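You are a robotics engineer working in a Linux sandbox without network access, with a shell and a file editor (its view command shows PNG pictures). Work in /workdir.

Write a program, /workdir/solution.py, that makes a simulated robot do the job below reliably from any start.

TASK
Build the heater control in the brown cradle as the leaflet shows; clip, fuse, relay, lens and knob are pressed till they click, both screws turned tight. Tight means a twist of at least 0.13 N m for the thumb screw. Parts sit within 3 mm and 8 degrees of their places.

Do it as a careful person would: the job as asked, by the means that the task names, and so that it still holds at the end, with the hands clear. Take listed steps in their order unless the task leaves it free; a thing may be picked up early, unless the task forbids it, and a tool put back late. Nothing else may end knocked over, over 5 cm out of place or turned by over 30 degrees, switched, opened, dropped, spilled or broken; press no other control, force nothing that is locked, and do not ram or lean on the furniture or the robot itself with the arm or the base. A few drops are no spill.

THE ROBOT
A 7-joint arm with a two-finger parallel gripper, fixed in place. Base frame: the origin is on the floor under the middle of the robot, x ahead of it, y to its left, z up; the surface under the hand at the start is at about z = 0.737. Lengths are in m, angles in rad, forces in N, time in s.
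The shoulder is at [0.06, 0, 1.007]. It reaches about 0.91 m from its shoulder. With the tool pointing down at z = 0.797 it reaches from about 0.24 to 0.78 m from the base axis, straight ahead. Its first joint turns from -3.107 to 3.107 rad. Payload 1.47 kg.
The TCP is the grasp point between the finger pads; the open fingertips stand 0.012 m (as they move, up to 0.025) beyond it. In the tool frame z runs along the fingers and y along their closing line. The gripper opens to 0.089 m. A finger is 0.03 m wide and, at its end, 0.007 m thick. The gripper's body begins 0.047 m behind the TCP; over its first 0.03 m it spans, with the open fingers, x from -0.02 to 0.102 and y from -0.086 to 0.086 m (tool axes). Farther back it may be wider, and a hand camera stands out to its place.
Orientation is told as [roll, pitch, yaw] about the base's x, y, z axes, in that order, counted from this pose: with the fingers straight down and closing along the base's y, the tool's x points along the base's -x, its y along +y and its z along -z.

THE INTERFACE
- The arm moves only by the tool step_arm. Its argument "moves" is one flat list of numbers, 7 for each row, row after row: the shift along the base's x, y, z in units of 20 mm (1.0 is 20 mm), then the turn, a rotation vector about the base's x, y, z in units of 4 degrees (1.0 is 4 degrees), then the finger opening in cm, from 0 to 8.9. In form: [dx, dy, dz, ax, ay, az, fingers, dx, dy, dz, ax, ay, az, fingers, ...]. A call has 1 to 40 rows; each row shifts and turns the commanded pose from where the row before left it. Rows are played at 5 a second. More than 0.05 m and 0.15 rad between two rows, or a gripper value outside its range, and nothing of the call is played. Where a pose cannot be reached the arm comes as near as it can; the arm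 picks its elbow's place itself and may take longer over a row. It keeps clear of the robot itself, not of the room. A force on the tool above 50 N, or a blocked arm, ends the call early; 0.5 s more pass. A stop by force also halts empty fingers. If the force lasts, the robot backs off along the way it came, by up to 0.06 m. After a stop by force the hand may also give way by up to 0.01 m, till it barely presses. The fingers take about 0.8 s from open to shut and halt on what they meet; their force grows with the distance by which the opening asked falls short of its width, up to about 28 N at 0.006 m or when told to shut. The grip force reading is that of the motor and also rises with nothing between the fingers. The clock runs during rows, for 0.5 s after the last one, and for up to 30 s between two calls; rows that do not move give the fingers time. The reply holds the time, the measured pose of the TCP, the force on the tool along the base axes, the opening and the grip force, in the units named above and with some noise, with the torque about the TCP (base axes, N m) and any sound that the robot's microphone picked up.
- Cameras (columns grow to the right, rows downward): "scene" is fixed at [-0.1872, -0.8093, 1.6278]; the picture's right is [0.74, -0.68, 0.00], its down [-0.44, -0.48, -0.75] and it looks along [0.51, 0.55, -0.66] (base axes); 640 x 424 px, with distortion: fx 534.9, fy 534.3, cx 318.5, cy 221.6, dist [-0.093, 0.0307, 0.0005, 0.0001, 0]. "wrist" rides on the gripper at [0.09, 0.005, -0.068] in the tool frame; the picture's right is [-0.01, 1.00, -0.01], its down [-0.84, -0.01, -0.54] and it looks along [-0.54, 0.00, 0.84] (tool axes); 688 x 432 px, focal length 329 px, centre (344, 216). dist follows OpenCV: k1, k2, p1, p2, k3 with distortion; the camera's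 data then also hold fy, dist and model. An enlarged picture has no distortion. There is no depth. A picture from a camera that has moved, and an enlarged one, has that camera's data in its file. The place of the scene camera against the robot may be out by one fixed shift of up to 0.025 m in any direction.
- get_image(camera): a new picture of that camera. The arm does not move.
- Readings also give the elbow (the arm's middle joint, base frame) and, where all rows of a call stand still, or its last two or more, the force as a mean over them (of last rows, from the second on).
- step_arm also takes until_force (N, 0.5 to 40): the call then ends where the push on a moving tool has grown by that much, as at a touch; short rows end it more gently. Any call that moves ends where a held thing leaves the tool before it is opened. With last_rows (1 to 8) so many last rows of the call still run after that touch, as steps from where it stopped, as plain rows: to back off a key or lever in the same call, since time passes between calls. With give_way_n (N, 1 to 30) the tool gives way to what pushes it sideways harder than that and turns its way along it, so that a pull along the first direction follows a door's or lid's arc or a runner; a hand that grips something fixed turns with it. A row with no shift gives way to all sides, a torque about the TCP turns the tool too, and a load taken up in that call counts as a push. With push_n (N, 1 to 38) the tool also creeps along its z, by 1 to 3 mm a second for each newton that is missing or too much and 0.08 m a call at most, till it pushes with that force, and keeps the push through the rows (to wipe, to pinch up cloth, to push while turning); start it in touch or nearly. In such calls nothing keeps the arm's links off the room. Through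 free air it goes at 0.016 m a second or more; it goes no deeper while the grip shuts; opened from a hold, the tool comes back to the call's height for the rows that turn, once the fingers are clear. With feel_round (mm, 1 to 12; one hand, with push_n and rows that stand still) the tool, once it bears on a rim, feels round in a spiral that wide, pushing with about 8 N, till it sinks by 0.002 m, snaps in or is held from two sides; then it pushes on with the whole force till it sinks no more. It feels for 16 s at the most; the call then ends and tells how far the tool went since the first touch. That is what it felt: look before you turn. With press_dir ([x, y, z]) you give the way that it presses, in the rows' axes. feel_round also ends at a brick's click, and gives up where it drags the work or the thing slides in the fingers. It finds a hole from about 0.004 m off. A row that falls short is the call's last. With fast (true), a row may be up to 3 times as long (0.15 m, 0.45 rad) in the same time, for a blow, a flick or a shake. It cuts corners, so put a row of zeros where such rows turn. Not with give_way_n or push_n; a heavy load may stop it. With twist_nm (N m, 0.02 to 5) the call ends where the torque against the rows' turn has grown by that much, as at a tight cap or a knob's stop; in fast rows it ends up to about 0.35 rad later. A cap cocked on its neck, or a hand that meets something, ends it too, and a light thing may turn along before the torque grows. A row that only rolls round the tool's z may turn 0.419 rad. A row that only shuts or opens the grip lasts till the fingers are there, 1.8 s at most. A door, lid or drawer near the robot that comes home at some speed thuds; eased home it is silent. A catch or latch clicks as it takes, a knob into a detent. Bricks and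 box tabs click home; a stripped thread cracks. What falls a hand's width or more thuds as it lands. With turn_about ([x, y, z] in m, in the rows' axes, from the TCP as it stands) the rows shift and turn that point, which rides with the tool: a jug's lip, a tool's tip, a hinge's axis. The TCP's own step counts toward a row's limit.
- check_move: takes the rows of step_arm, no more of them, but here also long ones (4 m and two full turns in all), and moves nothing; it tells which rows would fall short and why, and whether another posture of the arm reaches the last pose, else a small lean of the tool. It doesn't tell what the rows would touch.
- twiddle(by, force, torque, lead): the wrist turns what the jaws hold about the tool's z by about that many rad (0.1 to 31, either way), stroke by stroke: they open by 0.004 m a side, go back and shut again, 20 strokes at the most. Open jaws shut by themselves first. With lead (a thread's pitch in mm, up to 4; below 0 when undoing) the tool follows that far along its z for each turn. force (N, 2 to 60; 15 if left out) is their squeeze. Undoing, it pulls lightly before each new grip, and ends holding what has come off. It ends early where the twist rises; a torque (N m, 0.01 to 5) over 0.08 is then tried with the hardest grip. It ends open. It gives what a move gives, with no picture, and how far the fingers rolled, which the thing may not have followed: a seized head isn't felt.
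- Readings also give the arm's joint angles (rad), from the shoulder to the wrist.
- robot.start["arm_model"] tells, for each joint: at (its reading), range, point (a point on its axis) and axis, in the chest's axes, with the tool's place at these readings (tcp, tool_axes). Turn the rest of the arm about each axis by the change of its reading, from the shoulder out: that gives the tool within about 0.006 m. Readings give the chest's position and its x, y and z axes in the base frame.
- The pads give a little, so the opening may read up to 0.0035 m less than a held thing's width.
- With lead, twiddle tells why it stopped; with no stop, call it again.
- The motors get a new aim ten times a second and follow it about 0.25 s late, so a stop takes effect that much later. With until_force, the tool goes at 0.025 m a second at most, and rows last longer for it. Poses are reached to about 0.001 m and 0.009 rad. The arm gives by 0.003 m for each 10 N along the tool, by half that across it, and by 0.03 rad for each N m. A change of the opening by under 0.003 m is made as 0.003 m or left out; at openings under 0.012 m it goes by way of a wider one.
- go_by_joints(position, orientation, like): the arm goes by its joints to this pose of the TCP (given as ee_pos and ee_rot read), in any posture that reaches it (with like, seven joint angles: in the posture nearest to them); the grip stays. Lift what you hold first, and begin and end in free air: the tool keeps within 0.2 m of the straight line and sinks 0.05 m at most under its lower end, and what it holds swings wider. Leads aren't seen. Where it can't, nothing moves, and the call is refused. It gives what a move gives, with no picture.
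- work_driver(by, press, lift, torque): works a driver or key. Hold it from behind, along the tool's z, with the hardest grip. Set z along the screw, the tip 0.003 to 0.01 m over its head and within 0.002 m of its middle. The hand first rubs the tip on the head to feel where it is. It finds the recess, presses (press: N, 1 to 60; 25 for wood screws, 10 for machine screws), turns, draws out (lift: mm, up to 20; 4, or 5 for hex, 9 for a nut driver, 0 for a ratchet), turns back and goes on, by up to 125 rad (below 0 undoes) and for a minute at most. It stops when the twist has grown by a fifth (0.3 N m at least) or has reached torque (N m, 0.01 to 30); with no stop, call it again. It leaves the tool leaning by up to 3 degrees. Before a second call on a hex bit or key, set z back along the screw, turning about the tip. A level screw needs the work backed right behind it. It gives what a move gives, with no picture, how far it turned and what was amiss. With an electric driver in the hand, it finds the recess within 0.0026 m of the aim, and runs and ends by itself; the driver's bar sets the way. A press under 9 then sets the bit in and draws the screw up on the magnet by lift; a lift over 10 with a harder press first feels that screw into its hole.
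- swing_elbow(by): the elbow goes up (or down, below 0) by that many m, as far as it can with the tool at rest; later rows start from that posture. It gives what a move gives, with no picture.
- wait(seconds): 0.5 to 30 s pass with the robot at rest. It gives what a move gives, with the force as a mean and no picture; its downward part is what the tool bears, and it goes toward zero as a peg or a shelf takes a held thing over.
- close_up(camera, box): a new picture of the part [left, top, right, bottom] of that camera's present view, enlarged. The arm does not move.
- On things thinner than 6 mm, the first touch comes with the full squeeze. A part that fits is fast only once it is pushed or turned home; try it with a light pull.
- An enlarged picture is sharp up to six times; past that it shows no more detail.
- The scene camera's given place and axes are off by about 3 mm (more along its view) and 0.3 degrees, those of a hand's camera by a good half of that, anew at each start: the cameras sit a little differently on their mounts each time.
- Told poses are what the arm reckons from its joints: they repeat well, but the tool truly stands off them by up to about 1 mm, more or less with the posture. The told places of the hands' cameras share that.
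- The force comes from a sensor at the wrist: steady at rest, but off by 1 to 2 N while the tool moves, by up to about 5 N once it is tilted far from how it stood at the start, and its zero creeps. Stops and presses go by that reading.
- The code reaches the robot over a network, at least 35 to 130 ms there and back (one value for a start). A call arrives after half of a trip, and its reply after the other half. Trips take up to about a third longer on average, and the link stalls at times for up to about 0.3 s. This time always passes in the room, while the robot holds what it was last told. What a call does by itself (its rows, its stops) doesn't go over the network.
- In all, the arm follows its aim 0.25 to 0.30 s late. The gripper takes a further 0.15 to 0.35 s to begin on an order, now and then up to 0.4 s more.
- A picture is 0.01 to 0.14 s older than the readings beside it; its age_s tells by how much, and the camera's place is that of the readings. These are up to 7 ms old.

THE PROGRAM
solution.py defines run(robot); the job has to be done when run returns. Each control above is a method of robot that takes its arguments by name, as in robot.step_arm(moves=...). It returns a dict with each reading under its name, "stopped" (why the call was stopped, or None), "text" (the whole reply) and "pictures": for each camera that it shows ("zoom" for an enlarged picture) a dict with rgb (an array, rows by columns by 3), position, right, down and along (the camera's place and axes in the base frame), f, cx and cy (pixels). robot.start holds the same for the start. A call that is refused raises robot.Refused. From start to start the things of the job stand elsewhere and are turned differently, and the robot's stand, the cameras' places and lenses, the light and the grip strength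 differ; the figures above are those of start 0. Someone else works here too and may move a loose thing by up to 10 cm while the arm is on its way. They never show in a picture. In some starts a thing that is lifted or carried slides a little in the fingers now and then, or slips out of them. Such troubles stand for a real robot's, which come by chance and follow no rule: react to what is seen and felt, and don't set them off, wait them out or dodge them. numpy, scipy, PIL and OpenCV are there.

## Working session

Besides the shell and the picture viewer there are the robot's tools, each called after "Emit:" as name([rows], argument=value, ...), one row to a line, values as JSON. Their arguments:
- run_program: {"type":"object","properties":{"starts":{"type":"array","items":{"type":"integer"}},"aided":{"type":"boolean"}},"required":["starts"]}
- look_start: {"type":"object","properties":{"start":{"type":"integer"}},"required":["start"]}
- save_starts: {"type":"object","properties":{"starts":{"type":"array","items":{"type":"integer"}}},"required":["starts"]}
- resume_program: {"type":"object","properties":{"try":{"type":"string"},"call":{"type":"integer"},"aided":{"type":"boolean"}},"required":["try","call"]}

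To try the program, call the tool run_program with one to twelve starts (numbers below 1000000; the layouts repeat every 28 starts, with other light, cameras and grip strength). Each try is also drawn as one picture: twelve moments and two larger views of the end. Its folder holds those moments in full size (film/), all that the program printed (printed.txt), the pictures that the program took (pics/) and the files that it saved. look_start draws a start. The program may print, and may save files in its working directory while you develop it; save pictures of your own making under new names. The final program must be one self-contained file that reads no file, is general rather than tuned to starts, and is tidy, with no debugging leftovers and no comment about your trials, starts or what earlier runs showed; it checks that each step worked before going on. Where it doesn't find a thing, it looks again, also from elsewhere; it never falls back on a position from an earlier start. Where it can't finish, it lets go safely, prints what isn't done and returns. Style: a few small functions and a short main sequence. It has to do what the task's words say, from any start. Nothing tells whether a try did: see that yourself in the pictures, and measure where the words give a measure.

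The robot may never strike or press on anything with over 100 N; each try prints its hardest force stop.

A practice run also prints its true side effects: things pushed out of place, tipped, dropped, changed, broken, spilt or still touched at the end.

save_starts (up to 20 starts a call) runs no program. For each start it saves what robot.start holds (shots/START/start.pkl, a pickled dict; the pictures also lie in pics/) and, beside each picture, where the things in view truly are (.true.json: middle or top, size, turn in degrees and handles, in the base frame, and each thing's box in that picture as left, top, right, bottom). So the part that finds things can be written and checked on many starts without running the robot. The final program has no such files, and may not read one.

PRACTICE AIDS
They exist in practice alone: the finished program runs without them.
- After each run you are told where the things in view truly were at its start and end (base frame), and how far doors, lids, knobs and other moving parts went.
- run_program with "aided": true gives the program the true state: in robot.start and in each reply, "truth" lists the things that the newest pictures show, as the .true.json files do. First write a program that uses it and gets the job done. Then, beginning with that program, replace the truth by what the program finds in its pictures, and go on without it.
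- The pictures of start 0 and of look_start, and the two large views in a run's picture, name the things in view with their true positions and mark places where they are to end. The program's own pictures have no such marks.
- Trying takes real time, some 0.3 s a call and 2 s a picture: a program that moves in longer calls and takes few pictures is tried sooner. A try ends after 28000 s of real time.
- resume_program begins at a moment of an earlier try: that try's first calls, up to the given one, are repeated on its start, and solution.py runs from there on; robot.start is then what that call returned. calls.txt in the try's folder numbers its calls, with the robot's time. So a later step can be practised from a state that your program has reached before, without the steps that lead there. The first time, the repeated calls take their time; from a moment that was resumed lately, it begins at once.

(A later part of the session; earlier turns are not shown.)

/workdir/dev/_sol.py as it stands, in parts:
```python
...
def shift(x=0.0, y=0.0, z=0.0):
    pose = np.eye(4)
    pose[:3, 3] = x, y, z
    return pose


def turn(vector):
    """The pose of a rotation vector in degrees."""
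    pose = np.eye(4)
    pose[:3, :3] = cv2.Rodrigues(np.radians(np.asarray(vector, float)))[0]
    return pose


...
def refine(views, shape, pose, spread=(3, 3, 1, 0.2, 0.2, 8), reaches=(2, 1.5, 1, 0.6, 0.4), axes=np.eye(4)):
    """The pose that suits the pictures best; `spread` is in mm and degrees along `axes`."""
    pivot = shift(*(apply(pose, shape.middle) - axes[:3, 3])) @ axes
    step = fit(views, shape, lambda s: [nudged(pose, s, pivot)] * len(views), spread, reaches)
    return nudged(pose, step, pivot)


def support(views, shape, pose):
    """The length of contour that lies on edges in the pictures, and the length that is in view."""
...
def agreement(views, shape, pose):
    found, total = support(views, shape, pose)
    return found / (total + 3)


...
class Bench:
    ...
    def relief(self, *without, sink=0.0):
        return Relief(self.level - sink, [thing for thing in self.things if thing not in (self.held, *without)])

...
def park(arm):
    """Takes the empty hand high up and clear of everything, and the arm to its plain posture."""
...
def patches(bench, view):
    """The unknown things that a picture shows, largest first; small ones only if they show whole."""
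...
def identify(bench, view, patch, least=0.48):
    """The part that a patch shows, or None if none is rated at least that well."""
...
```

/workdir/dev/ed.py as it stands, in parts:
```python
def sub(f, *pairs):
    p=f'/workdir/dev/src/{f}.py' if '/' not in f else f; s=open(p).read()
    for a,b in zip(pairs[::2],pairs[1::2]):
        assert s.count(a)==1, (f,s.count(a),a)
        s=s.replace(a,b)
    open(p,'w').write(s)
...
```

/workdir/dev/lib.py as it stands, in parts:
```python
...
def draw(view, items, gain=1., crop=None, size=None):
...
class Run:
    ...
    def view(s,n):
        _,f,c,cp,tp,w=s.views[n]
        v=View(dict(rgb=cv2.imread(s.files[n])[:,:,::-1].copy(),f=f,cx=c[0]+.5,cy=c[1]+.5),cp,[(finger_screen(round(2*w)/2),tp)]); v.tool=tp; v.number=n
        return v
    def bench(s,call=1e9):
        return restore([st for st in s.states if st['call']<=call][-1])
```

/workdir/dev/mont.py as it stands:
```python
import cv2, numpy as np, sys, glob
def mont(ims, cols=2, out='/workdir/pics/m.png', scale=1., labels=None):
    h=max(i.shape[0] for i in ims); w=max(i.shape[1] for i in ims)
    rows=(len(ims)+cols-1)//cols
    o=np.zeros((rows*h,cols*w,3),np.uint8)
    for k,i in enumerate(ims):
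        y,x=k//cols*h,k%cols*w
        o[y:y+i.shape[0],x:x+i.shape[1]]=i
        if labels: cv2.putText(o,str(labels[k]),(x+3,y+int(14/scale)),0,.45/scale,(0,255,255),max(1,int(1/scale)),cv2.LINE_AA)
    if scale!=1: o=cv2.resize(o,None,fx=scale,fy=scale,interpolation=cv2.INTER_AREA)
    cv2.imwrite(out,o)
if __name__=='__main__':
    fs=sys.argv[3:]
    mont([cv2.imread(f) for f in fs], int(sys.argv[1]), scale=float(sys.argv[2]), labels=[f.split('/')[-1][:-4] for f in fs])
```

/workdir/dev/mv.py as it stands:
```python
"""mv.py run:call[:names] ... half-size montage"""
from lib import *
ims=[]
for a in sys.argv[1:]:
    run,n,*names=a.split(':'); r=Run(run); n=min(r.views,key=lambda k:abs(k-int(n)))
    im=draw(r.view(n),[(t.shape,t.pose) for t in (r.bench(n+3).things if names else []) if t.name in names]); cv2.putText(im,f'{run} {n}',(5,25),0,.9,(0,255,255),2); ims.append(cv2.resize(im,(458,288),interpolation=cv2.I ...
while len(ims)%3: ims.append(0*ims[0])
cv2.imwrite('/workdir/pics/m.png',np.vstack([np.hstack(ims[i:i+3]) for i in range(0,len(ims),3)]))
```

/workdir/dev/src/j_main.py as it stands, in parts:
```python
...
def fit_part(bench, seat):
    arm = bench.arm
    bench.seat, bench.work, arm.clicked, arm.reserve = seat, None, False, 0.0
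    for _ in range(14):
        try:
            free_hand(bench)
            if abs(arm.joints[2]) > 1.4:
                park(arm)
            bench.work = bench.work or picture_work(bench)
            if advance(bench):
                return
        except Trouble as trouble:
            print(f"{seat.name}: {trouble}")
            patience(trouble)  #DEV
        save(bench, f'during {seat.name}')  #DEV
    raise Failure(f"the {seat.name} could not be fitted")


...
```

```bash
cd /workdir/dev; cat src/i_handle.py; cat hook.py chaos.py
```

```text
# ---------------------------------------------------------------- handling parts

def settle(arm, goal):
    """Comes down to a pose till the hand is as near to it as the joints' friction allows."""
    for _ in range(4):
        carefully(arm.follow([*between(arm.aim, shift(z=4) @ goal, 5), shift(z=2) @ goal, goal], until_force=6))
        log('  settle', (arm.pose - goal)[:3, 3], rotation_vector(inverse(goal) @ arm.pose))  #DEV
        if length((arm.pose - goal)[:2, 3]) < 0.4:
            return


def take(bench, thing, grip):
    """Looks at a part once more from over it, and picks it up."""
    arm, shape, tool = bench.arm, thing.shape, grip.start.pose @ inverse(grip.in_hand)
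    thing.pose = thing.pose @ inverse(levelled(thing.kind, thing.pose)) @ grip.start.pose
    above = shift(z=bench.relief().lift(bench.hand(0, grip.start.opening, 3), tool) + 4)
    arm.opening = grip.start.opening
    travel(bench, shift(z=12) @ above @ tool)
    views = [bench.screened(arm.view(thing.middle, shape.radius + 5), thing)]
    tilt = 0.1 if bench.height(thing) < 3 else 2
    thing.pose = refine(views, shape, thing.pose, (2, 2, 0.02, tilt, tilt, 4), (3, 2, 1.5, 1, 0.6, 0.4))
    log(' take', thing.name, views[0].number, agreement(views, shape, thing.pose), 'foot', bench.height(thing), thing.pose[2, :3], apply(thing.pose - grip.start.pose, shape.middle))  #DEV
    if agreement(views, shape, thing.pose) < 0.35:
        raise Trouble(f"the {thing.name} has moved")
    tool = levelled(thing.kind, thing.pose) @ inverse(grip.in_hand)
    if grip.start.opening < grip.width + 6:
        settle(arm, above @ tool)
    else:
        arm.move(above @ tool, 8)
    arm.move(inverse(above) @ arm.aim, 4, until_force=4)
    if arm.pose[2, 3] > tool[2, 3] + 2:
        raise Trouble(f"the fingers met something by the {thing.name}")
    arm.set_fingers(0)
    log(' shut', arm.width, grip.width, (inverse(arm.pose) @ tool)[:3, 3], arm.force)  #DEV
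    if abs(arm.width + 1 - grip.width) > 3:
        arm.set_fingers(grip.start.opening)
        raise Trouble(f"the jaws missed the {thing.name}")
    bench.held, bench.grip = thing, grip
    bench.in_hand = shift(*(inverse(arm.pose) @ tool)[:3, 3] * (1, 0, 1)) @ grip.in_hand
    bench.in_hand = seen_hold(bench, (1, 0.5, 0.02, 0.15, 0.3, 0.3))
    carefully(arm.rise(above[2, 3] + 6, 6))


def carefully(stopped):
    if stopped:
        raise Trouble(f"the arm stopped: {stopped}")


def seen_hold(bench, spread):
    """The held part's pose in the hand; it may be off by `spread`: ahead, sideways, up, and about these."""
    arm, thing = bench.arm, bench.held
    thing.pose = arm.pose @ bench.in_hand
    views = [bench.screened(arm.view(thing.middle, thing.shape.radius + 6), thing)]
    seen = refine(views, thing.shape, thing.pose, spread, (2.5, 2, 1.5, 1, 0.6, 0.4, 0.3),
                  turn(facing_and_lean(arm.pose)[0] * Z))
    log(' hold', thing.name, views[0].number, agreement(views, thing.shape, seen), (hand_turn(facing_and_lean(arm.pose)[0]))[:3, :3].T @ (apply(seen, thing.shape.middle) - thing.middle), rotation_vector(inverse(arm.pose) @ seen @ inverse(bench.in_hand)), arm.width)  #DEV
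    if agreement(views, thing.shape, seen) < 0.3 or arm.width < bench.grip.width - 4:
        raise Trouble(f"the {thing.name} has slipped")
    thing.pose = seen
    if thing.name == "knob" and upright(thing):
        with contextlib.suppress(Trouble):
            read_pointer(views[0], thing)
    return inverse(arm.pose) @ thing.pose


def check_hold(bench):
    """Takes note if the held part has slid in the fingers."""
    seen = seen_hold(bench, (0.03, 0.3, 3, 0.15, 4, 0.3))
    gaps = length(apply(seen - bench.in_hand, bench.held.shape.corners))
    if gaps.mean() > 0.9 or angle(seen, bench.in_hand) > 3:
        bench.in_hand = seen


def true_goal(bench, goal, hosts):
    """A pose on other things, corrected by where the camera sees them from here."""
    view, change, depth = bench.arm.view(goal[:3, 3], 35 + bench.held.shape.radius), np.eye(4), 0.03
    for host in (bench.named(name)[0] for name in hosts):
        views = [bench.screened(view, host)]
        seen = refine(views, host.shape, change @ host.pose, (1, 1, depth, 0.1, 0.1, 1), (2, 1.5, 1, 0.7, 0.5, 0.3))
        log(' host', host.name, view.number, agreement(views, host.shape, seen), bench.frame[:3, :3].T @ (seen @ inverse(host.pose) @ goal - goal)[:3, 3], rotation_vector(inverse(host.pose) @ seen))  #DEV
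        if agreement(views, host.shape, seen) > 0.3:
            change, depth = seen @ inverse(host.pose), 0.02
    return change @ goal


def bring(bench, goal, hosts=()):
    """Carries the held part to just over a pose; returns the pose as measured from there."""
    arm, thing = bench.arm, bench.held
    above = shift(z=max(0, bench.relief().lift(thing.shape.room(2), goal)) + 2.5)
    if thing.name == "cover" and hosts:
        travel(bench, shift(*(25 * Z - 70 * bench.frame[:3, 1])) @ above @ goal @ inverse(bench.in_hand))
        thing.pose = arm.pose @ bench.in_hand
        goal, hosts = true_goal(bench, goal, hosts), ()
    travel(bench, shift(z=6) @ above @ goal @ inverse(bench.in_hand))
    check_hold(bench)
    if hosts:
        goal = true_goal(bench, goal, hosts)
    settle(arm, above @ goal @ inverse(bench.in_hand))
    return goal


def misfit(bench, goal):
    """How far the held part is from a pose, along the cradle's axes."""
    return bench.frame[:3, :3].T @ (bench.arm.pose @ bench.in_hand - goal)[:3, 3]


def let_go(bench, pose):
    arm, thing = bench.arm, bench.held
    arm.set_fingers(bench.grip.goal.opening)
    thing.pose, bench.held = pose, None
    arm.rise(bench.relief().lift(bench.load(), arm.aim) + 14, 6)


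def insert(bench, goal, hosts, proud, force):
    """Brings the held part to a pose, measuring anew if it does not go in; returns the pose as measured."""
    for attempts in (range(6), [0, *range(6, 13)], range(13)):
        seen = bring(bench, goal, hosts)
        if feel_in(bench, seen, attempts, proud, force):
            return seen
    raise Trouble(f"the {bench.held.name} does not go in")


def carry_aside(bench, thing, grip):
    take(bench, thing, grip)
    if apply(grip.goal.pose, thing.shape.corners)[:, 2].min() > bench.level + 3:
        insert(bench, grip.goal.pose, ("rack",), 1.2, 3)
        let_go(bench, shift(z=-6) @ grip.goal.pose)
    else:
        put_down(bench, grip.goal.pose)


def put_down(bench, pose):
    """Leaves the held part on the bench."""
    thing = bench.held
    travel(bench, shift(z=12) @ pose @ inverse(bench.in_hand))
    bench.arm.rise(-14, 1.5, until_force=3)
    log(' put', misfit(bench, pose), bench.arm.force)  #DEV
    rest = levelled(thing.kind, pose)
    let_go(bench, shift(z=bench.level - apply(rest, thing.shape.corners)[:, 2].min()) @ rest)


def free_hand(bench):
    """After a trouble: puts down the part that is held, or notes where it has left the jaws."""
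    arm, thing = bench.arm, bench.held
    if thing is None:
        return
    thing.pose = arm.pose @ bench.in_hand
    if arm.width < 2:
        bench.held = None
        return bench.forget(thing)
    stations = (roomiest(bench, bench.relief(), poses, bench.grip.in_hand, arm.width, arm.wrist_turn(arm.aim))
                for poses in free_places(bench, thing, bench.grip.start.pose[2, :3]))
    bench.grip.goal = next(filter(None, stations), bench.grip.start)
    put_down(bench, bench.grip.goal.pose)


def feel_in(bench, goal, attempts, proud, force):
    """Lowers the held part to less than `proud` over its place; where it meets a rim it tries beside that spot."""
    arm = bench.arm
    for attempt in attempts:
        aside = apply(turn(137.5 * attempt * Z), 0.7 * np.sqrt(max(0, attempt - 1)) * X)
        tool = shift(*aside) @ goal @ inverse(bench.in_hand)
        if attempt:
            over = shift(z=misfit(bench, goal)[2] + 2) @ tool
            arm.follow([shift(z=3) @ arm.aim, shift(z=2) @ over, over])
        arm.move(shift(z=-1.5) @ tool, 1.5, until_force=force)
        log(' down', attempt, misfit(bench, goal), arm.force)  #DEV
        if arm.width < bench.grip.width - 4:
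            raise Trouble(f"the {bench.held.name} has slipped")
        if misfit(bench, goal)[2] < proud:
            return True
    return False


def press_home(bench, thing):
    """Presses on a part with the shut fingers, harder and harder, till it clicks or has sunk to its place."""
    arm = bench.arm
    tool = shift(*thing.pose[:3, 3]) @ hand_turn(facing_and_lean(arm.aim)[0])
    tool = shift(z=bench.relief().lift(bench.hand(0, 0, 0), tool)) @ tool

    def home(proud):
        return arm.clicked if thing.kind.clicks else arm.pose[2, 3] < tool[2, 3] + proud

    arm.set_fingers(0)
    travel(bench, shift(z=14) @ tool)
    settle(arm, shift(z=7) @ tool)
    arm.move(shift(z=-2) @ tool, 2, until_force=4)
    log(' touch', (arm.pose - tool)[:3, 3])  #DEV
    touch, started = arm.aim, arm.pose[2, 3] < tool[2, 3] + 5
    while started and not home(0.4) and arm.force[2] < 39 and arm.aim[2, 3] > touch[2, 3] - 30:
        arm.move(shift(*(0.12 * arm.force[:2]), -2) @ arm.aim)
    log(' press', arm.clicked, (arm.pose - tool)[:3, 3], arm.force, (arm.aim - touch)[:3, 3])  #DEV
    done = home(1.5)
    arm.follow([*between(arm.aim, touch, 4), *between(touch, shift(z=20) @ touch, 8)])
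    return done


def tighten(bench, screw):
    """Turns a screw that stands in its hole, by a grip that fits its head when it is down; tells if it is tight."""
    arm, (width, _, bottom, _) = bench.arm, bench.scale * np.array(screw.kind.hold)
    place = apply(screw.pose, (bottom + 2.8 + fingertip(width)) * Z)
    arm.opening = width + 8
    travel(bench, shift(*(place + 25 * Z)) @ hand_turn(heading(arm.shoulder - place)))
    for _ in range(6):
        settle(arm, shift(*place) @ hand_turn(facing_and_lean(arm.aim)[0]))
        if stopped := arm.twiddle(12):
            break
    arm.set_fingers(width + 8)
    arm.rise(30)
    return "rose to the torque" in stopped


def sits(thing, goal, proud=3):
    """Whether a part is within the leaflet's tolerance of a pose, or at most `proud` over it."""
    gap = apply(thing.pose - goal, thing.shape.middle)
    turned = min(angle(thing.pose, pose) for pose in alike_poses(thing.kind, goal))
    if length(gap) < 20: log(' seat', thing.name, gap, turned)  #DEV
    return length(gap[:2]) < 3 and gap[2] < proud and turned < (14 if thing.kind.alike > 4 else 7)


def secure(bench, thing, goal, proud=True):
    """Presses or screws a part that is in its seat home if it needs that, and checks that it sits there."""
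    thing.pose, screw = goal, thing.name == "screw"
    if proud and not any((tighten if screw else press_home)(bench, thing) for _ in range(2)):
        raise Trouble(f"the {thing.name} does not go home")
    seen = still_there(bench, bench.arm.view(thing.middle, thing.shape.radius + 8), thing) and sits(thing, goal)
    if not (seen or screw or thing.kind.clicks):
        raise Trouble(f"the {thing.name} does not sit in its place")


def start_screw(bench, goal, hosts):
    """Feels the cover with the held screw's tip, sets the screw in deeper than that and starts its thread."""
    beside = shift(*(goal - bench.frame)[:2, 3] / 10, 18) @ goal
    travel(bench, beside @ inverse(bench.in_hand))
    check_hold(bench)
    bench.arm.touch_down(12)
    log(' top', misfit(bench, goal), bench.arm.force)  #DEV
    goal = insert(bench, goal, hosts, misfit(bench, goal)[2] - 3.3, 10)
    bench.arm.twiddle(4)
    return goal


def install(bench, thing, grip):
    arm, seat = bench.arm, bench.seat
    take(bench, thing, grip)
    arm.clicked, goal = False, shift(z=-seat.drop) @ grip.goal.pose
    if thing.name == "screw":
        goal, home = start_screw(bench, goal, seat.hosts), False
    else:
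        goal = insert(bench, goal, seat.hosts, 3.6, 10)
        home = arm.clicked if thing.kind.clicks else misfit(bench, goal)[2] < 1
    DEV['goal'] = goal; save(bench, f'in {thing.name}')  #DEV
    let_go(bench, goal)
    secure(bench, thing, goal, not home)


def pinches(bench, outline):
    """Cost, opening and pose of upright grips across an outline, each as deep down as there is room."""
    arm, relief = bench.arm, bench.relief()
    for facing, offset in itertools.product(range(0, 360, 10), range(-24, 25, 3)):
        axes = shift(*outline.mean(0)) @ turn(facing * Z) @ shift(offset)
        x, y, _ = apply(inverse(axes), outline).T
        if np.mean(np.abs(x) < 15) > 0.45:
            low, high = y[np.abs(x) < 16].min(), y[np.abs(x) < 16].max()
            tool, opening = axes @ shift(y=(low + high) / 2) @ DOWN, round(high - low + 5)
            tool = shift(z=relief.lift(bench.hand(0, opening, 1), tool)) @ tool
            if arm.reaches(tool):
                yield tool[2, 3] + opening / 2 + abs(offset) / 6 + effort(arm, tool) / 40, opening, tool


def fish_out(bench, name, outline):
    """Pinches a part that lies anyhow on the work, and leaves it on the bench."""
    arm, thing = bench.arm, Thing(name, bench.shapes[name], shift(*outline.mean(0)))
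    options = list(pinches(bench, outline))
    if not options:
        raise Trouble(f"the {name} cannot be reached")
    _, arm.opening, tool = min(options, key=lambda pinch: pinch[0])
    travel(bench, shift(z=50) @ tool)
    arm.move(tool, 4, until_force=4)
    log('fish', name, arm.opening, apply(inverse(bench.frame), tool[:3, 3]), (arm.pose - tool)[:3, 3])  #DEV
    arm.set_fingers(0)
    log(' pinched', arm.width, arm.force)  #DEV
    arm.rise(bench.level + 150 - arm.aim[2, 3], 8)
    if arm.width > 2:
        spot = bench.last_seen[name] = next(filter(None, free_places(bench, thing, Z)))[0][:3, 3]
        travel(bench, shift(*(spot + 150 * Z)) @ hand_turn(heading(arm.shoulder - spot)))
        arm.rise(-124, 4, until_force=3)
        arm.set_fingers(arm.width + 25)
        arm.rise(70)


def drag(bench, thing):
    """Draws a part over the bench with the fingertips, toward the robot if that way is clear."""
    arm, others = bench.arm, bench.relief(thing)
    inward, outline = heading(arm.shoulder - thing.middle), apply(thing.pose, thing.shape.room(3))
    opening = 20.0 * (thing.shape.radius > 50)
    hand = bench.hand(opening, opening, 0)
    for aside, reach, lean, facing in itertools.product((0, 25, -25, 50, -50, 90, -90, 135, -135, 180), (130, 70),
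                                                        (0, 15, 25, 35, 45), (0, 45, -45, 90, -90)):
        way = apply(turn((inward + aside) * Z), reach * X)
        track = outline + np.linspace(0.1 * way, way, 20)[:, None]
        if others.under(track).max() > bench.level + 1 or bench.edge_distance(thing.middle + way) < 70:
            continue
        tool = shift(*thing.middle) @ hand_turn(inward + facing, lean) @ shift(15 * np.sign(lean), 0, -fingertip(opening))
        tool = shift(z=bench.relief().lift(hand, tool)) @ tool
        if all(arm.reaches(pose) and others.lift(hand, pose) < -3 for pose in between(tool, shift(*way) @ tool, 5)):
            arm.opening = opening
            travel(bench, shift(z=12) @ tool)
            arm.rise(-20, 2, until_force=2)
            arm.rise(-2.5)
            log(' drag', thing.name, aside, reach, lean, facing, (arm.pose - tool)[:3, 3], arm.force)  #DEV
            arm.move(shift(*way) @ arm.aim, 4, until_force=12)
            log(' dragged', (arm.pose - tool)[:3, 3], arm.force)  #DEV
            thing.pose = shift(*(arm.pose - tool)[:2, 3]) @ thing.pose
            arm.rise(30)
            return
    raise Trouble(f"the {thing.name} cannot be gripped")


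# ---- development hook
import pickle, time, os, sys, traceback
np.set_printoptions(precision=2, suppress=True, linewidth=220)
DEV = dict(calls=0, t=0.0, views={}, cpu=time.process_time(), real=time.time())
def log(*a):
    with open('log.txt', 'a') as f:
        print(f"[{DEV['calls']} t{DEV['t']:.0f} c{time.process_time()-DEV['cpu']:.0f} r{time.time()-DEV['real']:.0f}]",
              *[round(float(x), 2) if isinstance(x, (float, np.floating)) else x for x in a], file=f)
_call = Arm.call
def _devcall(self, name, **k):
    r = _call(self, name, **k)
    DEV['calls'] += 1; DEV['t'] = r.get('time', DEV['t'])
    if 'heard' in r['text']: log('   HEARD', r['text'].split('heard')[1].split('\n')[0])
    if 'truth' in r: DEV['truth'] = r['truth']
    with open('text.txt', 'a') as f:
        print(f"=== {DEV['calls']} {name}", {a: b for a, b in k.items() if a != 'moves'}, len(k.get('moves', ())) // 7, '\n', r['text'], file=f)
    return r
Arm.call = _devcall
_view = Arm.view
def _devview(self, *a, **k):
    v = _view(self, *a, **k); v.number = DEV['calls']
    with open('views.pkl', 'ab') as f: pickle.dump((DEV['calls'], v.focal, v.centre, v.pose, self.pose, self.width), f)
    return v
Arm.view = _devview
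def save(bench, tag=''):
    a = bench.arm
    st = dict(call=DEV['calls'], tag=tag, frame=bench.frame, scale=bench.scale, aim=a.aim, opening=a.opening, correction=a.correction,
              shoulder=a.shoulder, lens=(a.lens.focal, a.lens.centre, a.lens.size, a.lens.pose), width=a.width, pose=a.pose, joints=a.joints,
              things=[dict({k: v for k, v in t.__dict__.items() if k != 'shape'}, size=t.shape.high[0], held=t is bench.held) for t in bench.things], in_hand=bench.in_hand, goal=DEV.get('goal'), last_seen=bench.last_seen,
              grip=bench.grip and dict(bench.grip.__dict__, start=bench.grip.start.__dict__, goal=bench.grip.goal.__dict__))
    with open('states.pkl', 'ab') as f: pickle.dump(st, f)
    log('SAVE', tag)
def load_all(path):
    out = []
    with open(path, 'rb') as f:
        while f.peek(1): out.append(pickle.load(f))
    return out
def restore(st, robot=None):
    a = Arm.__new__(Arm); a.robot, a.clicked, a.reserve = robot, False, 0.
    a.aim, a.opening, a.correction, a.shoulder, a.width, a.pose, a.joints = (st[k] for k in ('aim', 'opening', 'correction', 'shoulder', 'width', 'pose', 'joints'))
    f, c, size, p = st['lens']
    a.lens = View(dict(rgb=np.zeros((size[1], size[0], 3), np.uint8), f=f, cx=c[0] + .5, cy=c[1] + .5), p)
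    if robot: a.note(robot.start)
    b = Bench(a, st['frame'], st['scale']); b.in_hand = st['in_hand']
    DEV['goal'] = st.get('goal'); b.last_seen = st.get('last_seen', {})
    if st.get('grip'): g = st['grip']; b.grip = Grip(**dict(g, start=Station(**g['start']), goal=Station(**g['goal'])))
    for d in st['things'][1:]:
        d = dict(d); size, held = d.pop('size'), d.pop('held')
        t = Thing(shape=Shape(LEAFLET, size / 200) if d['name'] == 'leaflet' else b.shapes[d['name']], **{k: v for k, v in d.items() if k in Thing.__dataclass_fields__})
        b.things.append(t)
        if held: b.held = t
    return b
def show(tag, thing, g):
    if g is None: return log(tag, thing.name, 'NONE')
    d = lambda s: f"f/l {np.array(facing_and_lean(s.pose @ inverse(g.in_hand))).round()} lift {s.lift:.1f} gap {s.opening - g.width:.0f} tw {s.twist:.0f}"
    log(tag, thing.name, f'merit {g.merit:.2f} w {g.width:.1f} mid', apply(g.in_hand, thing.shape.middle).round(1), '|', d(g.start), '|', d(g.goal))
RESUME = None
def begin(robot):
    if robot.start['time'] > 1:
        run_dir, call = RESUME
        bench = restore([s for s in load_all(f'/workdir/runs/{run_dir}/states.pkl') if s['call'] == call][-1], robot)
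        DEV['calls'] = call; save(bench, 'resumed')
        return bench
    bench = meet_bench(Arm(robot)); save(bench, 'met')
    survey(bench, lambda: len(bench.things) == len(STEPS) + 3)
    feel_level(bench)
    log('FOUND', len(bench.things) - 3, 'of', len(STEPS), [t.name for t in bench.loose() if not upright(t)])
    return bench
LAST = 99; PATIENCE = 1
def patience(trouble):
    log('TROUBLE', trouble); DEV['troubles'] = DEV.get('troubles', 0) + 1
    if DEV['troubles'] >= PATIENCE or 'to be seen' in str(trouble): raise trouble
def run(robot):
    try:
        bench = begin(robot)
        for seat in STEPS[sum(t.fixed for t in bench.things) - 3:LAST]:
            save(bench, f'before {seat.name}')
            fit_part(bench, seat)
        save(bench, 'end'); print('ALL DONE'); withdraw(bench.arm, bench)
    except Exception:
        log(traceback.format_exc()); print(traceback.format_exc().splitlines()[-1])
PATIENCE=60
_bring=bring; DONE=set(); RNG=np.random.default_rng(5)
def bring(bench,goal,hosts=()):
    arm,thing=bench.arm,bench.held
    if id(bench.seat) not in DONE and hosts!=('rack',) and thing.name!='screw': chaos(bench,goal)
    return _bring(bench,goal,hosts)
_ss=start_screw
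def start_screw(bench,goal,hosts):
    if id(bench.seat) not in DONE: chaos(bench,goal)
    return _ss(bench,goal,hosts)
def chaos(bench,goal):
    arm,thing=bench.arm,bench.held; DONE.add(id(bench.seat))
    above = shift(z=max(0, bench.relief().lift(thing.shape.room(2), goal)) + 8.5)
    rows=arched(bench,bench.relief(),[arm.aim,above@goal@inverse(bench.in_hand)])
    ok=[i for i,p in enumerate(rows) if i>1 and np.any(np.abs(apply(inverse(bench.frame),rows[min(i+2,len(rows)-1)][:3,3])[:2])>(118,48)) and bench.edge_distance(p[:3,3])>60]
    k=int(RNG.choice(ok)) if ok else 2
    if arm.follow(rows[:k]): raise Trouble('real slip')
    arm.opening=min(89,arm.width+14); arm.follow([blend(arm.aim,rows[min(k+1,len(rows)-1)],s/4) for s in (1,2,3,4)]); arm.rise(40); arm.set_fingers(0)
    raise Trouble('TEST DROP')
```

```bash
cd /workdir/dev; ./lg 038_start6 | tail -30; ./tx 038_start6 30 40 700
```

```text
33 cal [-.9 -.49 -5.16 .02 -. .2 .68 -.78 .13 1.17 -.04 -.06 -.17] [.68 .83 .75 .8 .72 .82 .88 .87 .89 .9 .86 .87]
39 Traceback (most recent call last):

=== 30  {} 19   time: 46.5 pos: [0.5722 0.3034 0.8558] rot: [-0.002 0.35 1.545] F: [-0.2 -0.1 0.4] mean force: [-0.29 -0.23 0.27] w: 0.0204 ff: 0.1 q: [1.028 0.789 -0.578 1.346 0.11 1.299 2.115] 
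=== 31 close_up {'camera': 'wrist' 'box': [185.51791694034745 113.63407920349076 506.60873537960623 315.2492442700021]} 0   2.14 times; it has an f cx and cy of its own 
=== 32  {} 5   time: 48.2 pos: [0.5658 0.2727 0.8418] rot: [0.0 0.002 1.54] F: [-0.3 -0.2 0.2] w: 0.0204 ff: 0.1 q: [0.929 0.541 -0.508 1.752 0.316 0.932 1.892] 
=== 33 close_up {'camera': 'wrist' 'box': [158.19694350073803 109.07169461291753 513.3803676314396 332.0938446484744]} 0   1.94 times; it has an f cx and cy of its own 
=== 34  {} 4   time: 50.6 pos: [0.5656 0.2735 0.9194] rot: [0.001 0.002 1.541] F: [0.1 -0.3 -0.2] w: 0.0204 ff: 0.0 q: [0.972 0.45 -0.574 1.662 0.265 1.112 1.925] 
=== 35  {} 7   time: 52.6 pos: [0.4386 0.203 1.1109] rot: [0.0 -0.002 1.541] F: [-0.2 0.1 0.2] w: 0.0204 ff: 0.1 q: [1.094 -0.187 -0.534 1.799 -0.093 1.503 2.175] 
=== 36  {} 29   time: 59.1 pos: [0.5241 0.323 1.1049] rot: [0.0 0.731 -1.581] F: [0.6 0.8 0.0] mean force: [0.64 0.99 -0.28] w: 0.0204 ff: 0.1 q: [2.162 -0.534 -1.489 1.838 0.079 0.911 -1.031] 
=== 37 swing_elbow {'by': 0.3} 0   time: 60.5 pos: [0.5234 0.3235 1.1056] rot: [0.002 0.731 -1.581] F: [0.7 1.0 -0.2] w: 0.0204 ff: 0.2 q: [2.297 -0.124 -1.847 1.806 0.623 1.047 -1.382] out of reach approached as far as the arm can: row 1 
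=== 38 get_image {'camera': 'wrist'} 0   taken 
=== 39  {} 14   time: 63.5 pos: [0.5033 0.5618 0.9909] rot: [0.004 0.736 -1.433] F: [0.6 0.9 -0.3] w: 0.0204 ff: 0.0 q: [3.06 -1.255 -1.599 1.408 -0.939 0.92 -0.487] out of reach approached as far as the arm can: row 10 (row 10: joint 1 at its end (1 is at the shoulder); short by 0.009 m and 0.0 rad) 
```

```bash
cd /workdir/dev; cat > /tmp/e1.py <<'EOF'
from ed import *
sub('e_bench', '''    arm, relief = bench.arm, bench.relief()

    def drawn_in''', '''    arm, relief = bench.arm, bench.relief()
    if abs(arm.joints[2]) > 1.4 and arm.width < arm.opening + 2:
        park(arm)

    def drawn_in''')
sub('j_main', '''            if abs(arm.joints[2]) > 1.4:
                park(arm)
''', '')
EOF
cat ed.py | head -30; ./lg 038_start1 700 | head -90 | cut -c1-230
```

```text
def sub(f, *pairs):
    p=f'/workdir/dev/src/{f}.py' if '/' not in f else f; s=open(p).read()
    for a,b in zip(pairs[::2],pairs[1::2]):
        assert s.count(a)==1, (f,s.count(a),a)
        s=s.replace(a,b)
    open(p,'w').write(s)
def redef(f, name, new):
    """replace a top-level def (or delete with new='')"""
    import re
    p=f'/workdir/dev/src/{f}.py'; s=open(p).read()
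    m=re.search(r'^def '+name+r'\(.*?(?=\n\n\n|\Z)', s, re.S|re.M); assert m,name
    end=m.end(); tail=s[end:]
    if new: s=s[:m.start()]+new.strip('\n')+(tail or '\n')
    else: s=s[:m.start()]+tail[3:] if tail else s[:m.start()].rstrip('\n')+'\n'
    open(p,'w').write(s)
700 there fuse 700 .87 .68
700 seat fuse [.15 .3 .05] 1.36
705 grip grommet merit .15 w 17.2 mid [3.1 -. 26.3] | f/l [-44. .] lift .0 gap 8 tw -105 | f/l [-227. -.] lift 5.0 gap 5 tw 99
707 take grommet 707 .91 foot -.0 [. -. 1.] [-.11 . -.]
710 shut 17.2 17.21 [-.08 .08 -.22] [.2 -.2 .3]
711 hold grommet 711 .79 [-.32 .31 .] [.01 -. .] 17.2
716 TROUBLE TEST DROP
718 fallen 702 718 .07
724 grip grommet merit .21 w 17.2 mid [3.2 . 26.3] | f/l [-73. -5.] lift .0 gap 8 tw -61 | f/l [-227. -5.] lift 5.3 gap 5 tw 90
726 take grommet 726 .89 foot -.0 [. -. 1.] [-.09 -.12 -.]
729 shut 17.2 17.21 [-.07 .69 -.06] [. -.2 .3]
730 hold grommet 730 .81 [.16 .5 .] [.01 .01 .03] 17.2
733 hold grommet 733 .76 [-. -.28 -.17] [.01 -1.06 -.08] 17.2
734 host chassis 734 .8 [-.35 .07 .11] [.03 .07 -.05]
735 settle [-.64 -.16 .25] [-.01 -.31 .11]
736 settle [.76 .14 .45] [-.3 .09 .11]
737 settle [-.04 -.56 -.25] [-.3 .09 .11]
738 settle [-.14 .34 -.25] [-.01 -.31 .11]
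739 down 0 [-.36 .19 2.72] [. -.5 1.3]
744 settle [-.16 -.1 -.73] [-.17 .23 .1]
745 touch [.04 .2 2.67]
750 press False [.24 .1 -.13] [-2.5 -3.4 13.5] [-.63 -.7 -8.16]
752 there grommet 752 .79 1.0
752 seat grommet [-.3 .59 -.01] .07
757 grip grommet merit .59 w 22.6 mid [-6. -. 23.1] | f/l [-64. .] lift .0 gap 8 tw -41 | f/l [-137. -.] lift 2.0 gap 8 tw -14
759 take grommet 759 .93 foot -.0 [-. -. 1.] [-.05 .11 -.]
762 shut 22.4 22.58 [.13 .16 .66] [.1 . .6]
763 hold grommet 763 .71 [.03 .36 .] [.01 -.02 -.02] 22.4
768 TROUBLE TEST DROP
770 fallen 754 770 .08
775 grip grommet merit .49 w 22.6 mid [-6. . 23.1] | f/l [11. .] lift .0 gap 8 tw -133 | f/l [-137. -.] lift 2.0 gap 8 tw -14
777 take grommet 777 .92 foot -.0 [-. -. 1.] [.25 .36 -.]
780 shut 22.4 22.58 [-.22 .43 -.24] [.1 . .1]
781 hold grommet 781 .7 [.28 .28 .] [.02 . -.05] 22.4
784 hold grommet 784 .73 [-. . .79] [.02 2.76 -.03] 22.4
785 host chassis 785 .83 [-.22 .54 -.09] [.02 .06 .18]
786 settle [-.27 .18 -.54] [-.04 .09 -.06]
787 down 0 [-.29 -.02 3.93] [-.1 -.3 .9]
789 down 1 [-.29 .12 3.73] [-.1 -.5 .8]
791 down 2 [.42 . 3.83] [-.2 -.1 .3]
793 down 3 [-.31 .55 4.03] [-.8 -1.2 .3]
795 down 4 [-.08 -.05 2.42] [-1.9 -1.5 7.1]
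800 settle [.03 .3 -.22] [-.06 .23 -.06]
801 touch [-.17 .3 2.18]
805 press False [.03 -. .08] [-2.5 -1.1 9.8] [-.87 -.3 -6.16]
807 there grommet 807 .85 .99
807 seat grommet [.01 .09 -.05] .87
811 grip plunger merit .90 w 8.9 mid [.6 -. 31.4] | f/l [-108. -5.] lift .0 gap 8 tw -55 | f/l [-67. -5.] lift 1.1 gap 8 tw -57
813 take plunger 813 .82 foot 8.57 [. -. 1.] [-.03 -.17 -.]
816 shut 9.2 8.93 [-.41 .07 -.12] [.1 . .5]
817 hold plunger 817 .62 [-.05 1.08 -.] [.04 . -.] 9.2
822 TROUBLE TEST DROP
824 fallen 809 824 .04
830 aside plunger merit .49 w 8.9 mid [-6.7 . 21.8] | f/l [-121. .] lift 3.8 gap 8 tw -50 | f/l [80. 77.] lift .0 gap 8 tw 143
832 take plunger 832 .77 foot 17.57 [1. . .04] [.58 1. .]
835 shut 8.8 8.93 [-.1 -.09 -.03] [.2 -.1 .3]
836 hold plunger 836 .55 [-.25 -.19 -.] [. -.05 -.07] 8.8
840 hold plunger 840 .32 [-. .29 2.13] [-. .18 .] 8.8
841 host rack 841 .77 [-.42 -.22 .01] [.03 .02 -.13]
842 settle [-.48 .34 -.17] [-.17 .01 -.09]
843 settle [.32 .54 -.07] [-.29 .01 -.09]
844 settle [-.18 .04 -.37] [.44 -.04 .26]
845 down 0 [.49 .39 -1.27] [.3 -1. .5]
849 there plunger 849 .37 .98
849 grip plunger merit .88 w 8.9 mid [-.9 -. 30.2] | f/l [60. 10.] lift .0 gap 8 tw 140 | f/l [-247. 10.] lift .0 gap 8 tw 129
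851 take plunger 851 .58 foot 8.13 [.21 .11 .97] [-1.4 -3.88 -.58]
854 shut 8.8 8.93 [-.24 .28 .3] [1.4 -1. .6]
855 hold plunger 855 .48 [1.38 .82 .] [-. -.04 -.] 8.8
858 hold plunger 858 .55 [. -.08 4.83] [.02 2.81 .01] 8.8
859 host chassis 859 .69 [-.88 .45 .05] [.05 .04 .06]
860 settle [-.32 .25 .03] [.11 -.18 -.11]
861 settle [-.12 .45 .33] [.11 -.18 -.11]
862 settle [-.22 -.45 -.57] [-. -.18 -.11]
863 settle [-.02 -.05 -.47] [.11 -.18 -.11]
864 down 0 [.25 -.1 7.26] [-.2 -.3 .4]
866 down 1 [.47 -.08 6.85] [-.1 -.1 .7]
868 down 2 [1.99 -1.09 1.05] [-2.1 -4.4 7.7]
873 settle [-.03 -.22 -.27] [-.4 .23 -.09]
874 touch [.47 .68 5.33]
874 press False [.47 .68 5.33] [. .1 .9] [. . .]
878 settle [.27 -.22 .03] [.11 -.4 -.04]
879 touch [.47 .48 5.13]
879 press False [.47 .48 5.13] [-.2 .1 .8] [. . .]
880 TROUBLE the plunger does not go home
882 there plunger 882 .31 .19
882 TROUBLE the plunger is not where it was
884 fallen 809 884 1.55 22.25
888 there lens 888 .67 .96
891 there lens 891 .71 .95
957 there lens 957 .58 .98
```

```bash
cd /workdir/dev; python3 mv.py 038_start1:832 038_start1:840 038_start1:849 038_start1:851 038_start1:855 038_start1:858 038_start1:859 038_start1:882 038_start1:884
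```

```text
(no output)
```

View /workdir/pics/m.png

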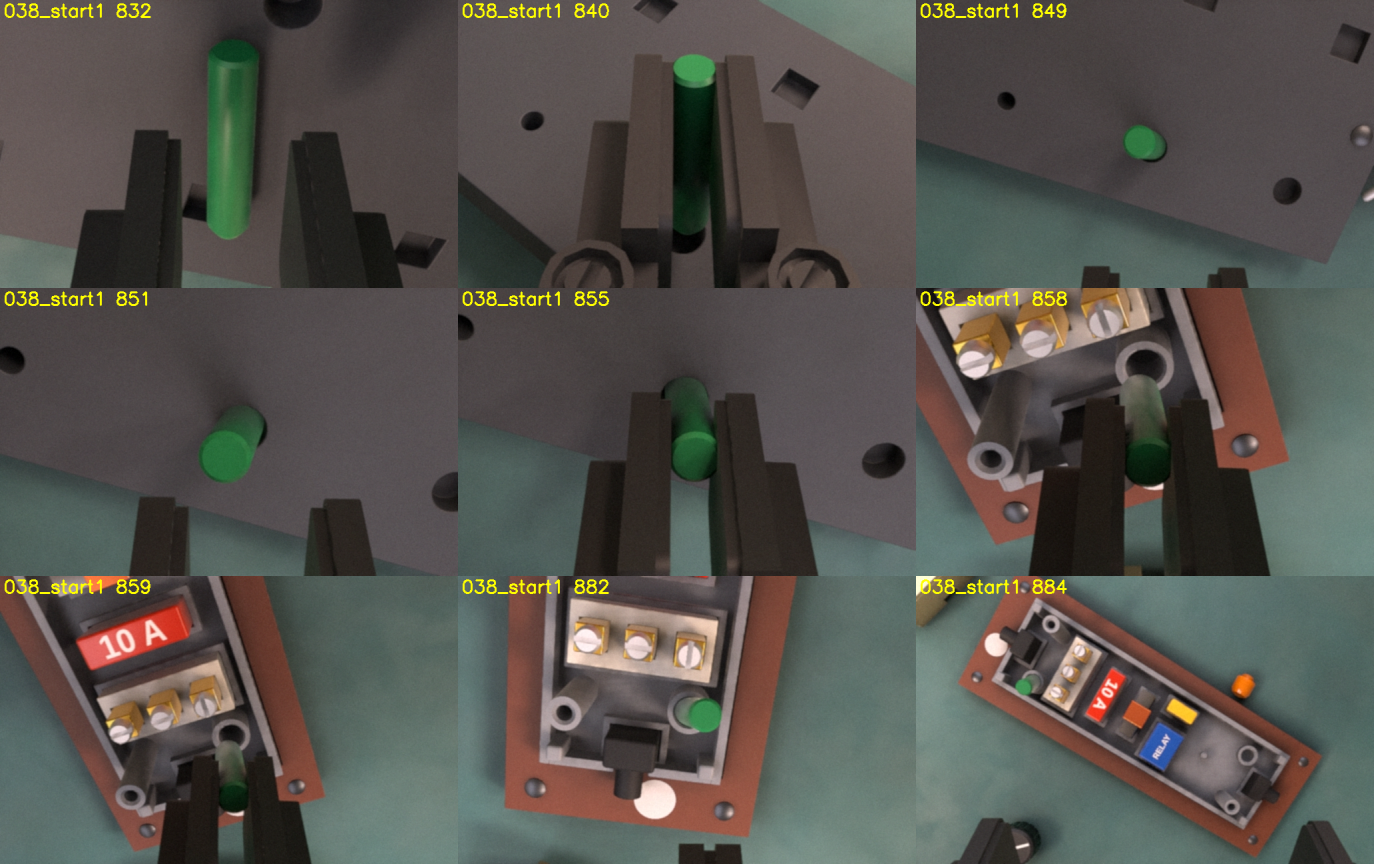

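```bash
cd /workdir/dev; cat lib.py; cat sv.py; grep -n "identify" /workdir/runs/038_start1/log.txt | grep -i plunger | head
```

```text
import glob, sys, pickle, time
sys.path.insert(0,'/workdir/dev')
SRC=''.join(open(f).read() for f in sorted(glob.glob('/workdir/dev/src/*.py')))
open('/workdir/dev/_sol.py','w').write(SRC+open('/workdir/dev/hook.py').read()+'''
def log(*a):
    if DEV.get('verbose'): print(*[round(float(x), 2) if isinstance(x, (float, np.floating)) else x for x in a])
def save(*a): pass
''')
from _sol import *
import _sol
from mont import mont
np.set_printoptions(precision=2, suppress=True, linewidth=200)
def campose(pic):
    T=np.eye(4); R=np.c_[pic['right'],pic['down'],pic['along']]; u,_,v=np.linalg.svd(R); T[:3,:3]=u@v; T[:3,3]=np.array(pic['position'])*1000; return T
def draw(view, items, gain=1., crop=None, size=None):
    im=np.clip(view.rgb[:,:,::-1]*gain,0,255).astype(np.uint8).copy(); allp=[]
    cs=[view.contour(s,T)[1] for s,T in items]
    o=np.zeros(2); k=1
    if crop and len(cs) and len(cs[0]):
        lo,hi=cs[0].min(0),cs[0].max(0); h=(hi-lo).max()/2*crop; o=(lo+hi)/2-h; k=size/(2*h)
        im=cv2.warpAffine(im,np.array([[k,0,-k*o[0]],[0,k,-k*o[1]]]),(size,size),flags=cv2.INTER_CUBIC)
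    for px,col in zip(cs,itertools.cycle([(255,0,255),(0,255,255),(255,255,0),(0,0,255)])):
        for p in (px-o)*k: cv2.circle(im,tuple(np.int32(np.round(p*16))),12,col,-1,cv2.LINE_AA,4)
    return im

class Run:
    def __init__(s,name):
        s.dir=sorted(glob.glob(f'/workdir/runs/{name}'))[-1]
        s.views={v[0]:v for v in load_all(s.dir+'/views.pkl')}
        try: s.states=load_all(s.dir+'/states.pkl')
        except FileNotFoundError: s.states=[]
        files=[f for f in sorted(glob.glob(s.dir+'/pics/*.png'),key=lambda f:int(f.split('/')[-1].split('_')[0])) if '/000_' not in f]
        s.files=dict(zip(sorted(s.views),files[-len(s.views):] if len(files)>=len(s.views) else files))
    def view(s,n):
        _,f,c,cp,tp,w=s.views[n]
        v=View(dict(rgb=cv2.imread(s.files[n])[:,:,::-1].copy(),f=f,cx=c[0]+.5,cy=c[1]+.5),cp,[(finger_screen(round(2*w)/2),tp)]); v.tool=tp; v.number=n
        return v
    def bench(s,call=1e9):
        return restore([st for st in s.states if st['call']<=call][-1])
"""sv.py RUN call[:name,name] ... : montage of the program's pictures with the known things drawn"""
from lib import *
r=Run(sys.argv[1]); ims=[]
for a in sys.argv[2:]:
    n,_,names=a.partition(':'); n=int(n); v=r.view(n); T=r.bench(n).things if names else []
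    im=draw(v,[(t.shape,t.pose) for t in T if t.name in names.split(',')])
    cv2.putText(im,str(n),(5,20),0,.6,(0,255,255),2); ims.append(im)
while len(ims)%2 and len(ims)>1: ims.append(0*ims[0])
h,w=ims[0].shape[:2]; ims=[cv2.resize(i,(w,h)) for i in ims]
cv2.imwrite('/workdir/pics/m.png',ims[0] if len(ims)==1 else np.vstack([np.hstack(ims[i:i+2]) for i in range(0,len(ims),2)]))
14:[51 t80 c15 r64] identify 51 311 plunger [0. 0. 1.] 9 [0.74 0.8  0.65 1.  ] plunger [ 0. -0.  1.] 18 [0.6  0.66 0.65 0.86]
488:[811 t1368 c146 r1067] identify 811 168 plunger [-0. -0.  1.] 9 [0.77 0.81 0.85 0.99] plunger [-0.  0.  1.] 9 [0.76 0.8  0.85 0.98]
497:[828 t1392 c149 r1086] identify 828 263 plunger [ 1. -0.  0.] 23 [0.66 0.84 0.79 0.99] plunger [1. 0. 0.] 23 [0.64 0.82 0.76 0.99]
498:[830 t1398 c150 r1090] identify 830 457 plunger [1. 0. 0.] 23 [0.67 0.82 0.9  0.98] plunger [ 1. -0.  0.] 23 [0.66 0.83 0.91 0.95]
539:[882 t1478 c156 r1161] identify 882 110 plunger [-0. -0.  1.] 24 [0.32 0.36 0.68 0.52]
554:[899 t1510 c168 r1192] identify 899 494 plunger [-0. -0.  1.] 24 [0.14 0.36 0.29 0.52]
556:[899 t1510 c169 r1193] identify 899 148 plunger [ 0. -0.  1.] 24 [0.27 0.4  0.72 0.51]
587:[921 t1554 c194 r1243] identify 921 430 plunger [ 1. -0.  0.] 25 [0.34 0.52 0.72 0.63]
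588:[921 t1554 c194 r1243] identify 921 283 plunger [ 1. -0.  0.] 25 [0.4  0.51 0.7  0.78]
632:[965 t1637 c232 r1334] identify 965 33 plunger [0. 0. 1.] 17 [0.45 0.78 0.26 0.95]
```

```bash
cd /workdir/dev; cat > /tmp/t.py <<'EOF'
from lib import *
r=Run('038_start1'); b=r.bench(825); shape=b.shapes['plunger']
ims=[]
v=r.view(830); ps=patches(b,v); t=identify(b,v,ps[0]); print(t.name,t.pose)
for n in (830,832,836):
    v=r.view(n)
    for flip in (0,180):
        p=shift(*t.middle)@turn(flip*Z)@shift(*-t.middle)@t.pose
        p=refine([v],shape,p,(2,2,.02,.1,.1,4),(3,2,1.5,1,.6,.4))
        print(n,flip,support([v],shape,p),agreement([v],shape,p))
        ims.append(draw(v,[(shape,p)],gain=1.5,crop=1.15,size=460))
cv2.imwrite('/workdir/pics/m.png',np.vstack([np.hstack(ims[0::2]),np.hstack(ims[1::2])]))
EOF
cp /tmp/t.py t_.py; python3 t_.py
```

```text
plunger [[ -0.     0.86   0.51 527.75]
 [ -0.    -0.51   0.86  55.09]
 [  1.     0.     0.   767.11]
 [  0.     0.     0.     1.  ]]
830 0 (np.float64(81.85890158231646), np.float64(97.77397391610205)) 0.8123020101446722
830 180 (np.float64(85.55060472251436), np.float64(98.26240051799508)) 0.8448407729314238
832 0 (np.float64(66.03632772848233), np.float64(87.31294048224859)) 0.7311945262313995
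832 180 (np.float64(73.75100665934036), np.float64(85.83360429737468)) 0.8302151786215427
836 0 (np.float64(29.545222544930496), np.float64(54.364114978491486)) 0.5150471258208794
836 180 (np.float64(37.551036187168414), np.float64(56.84126109324725)) 0.6275107760288468
```

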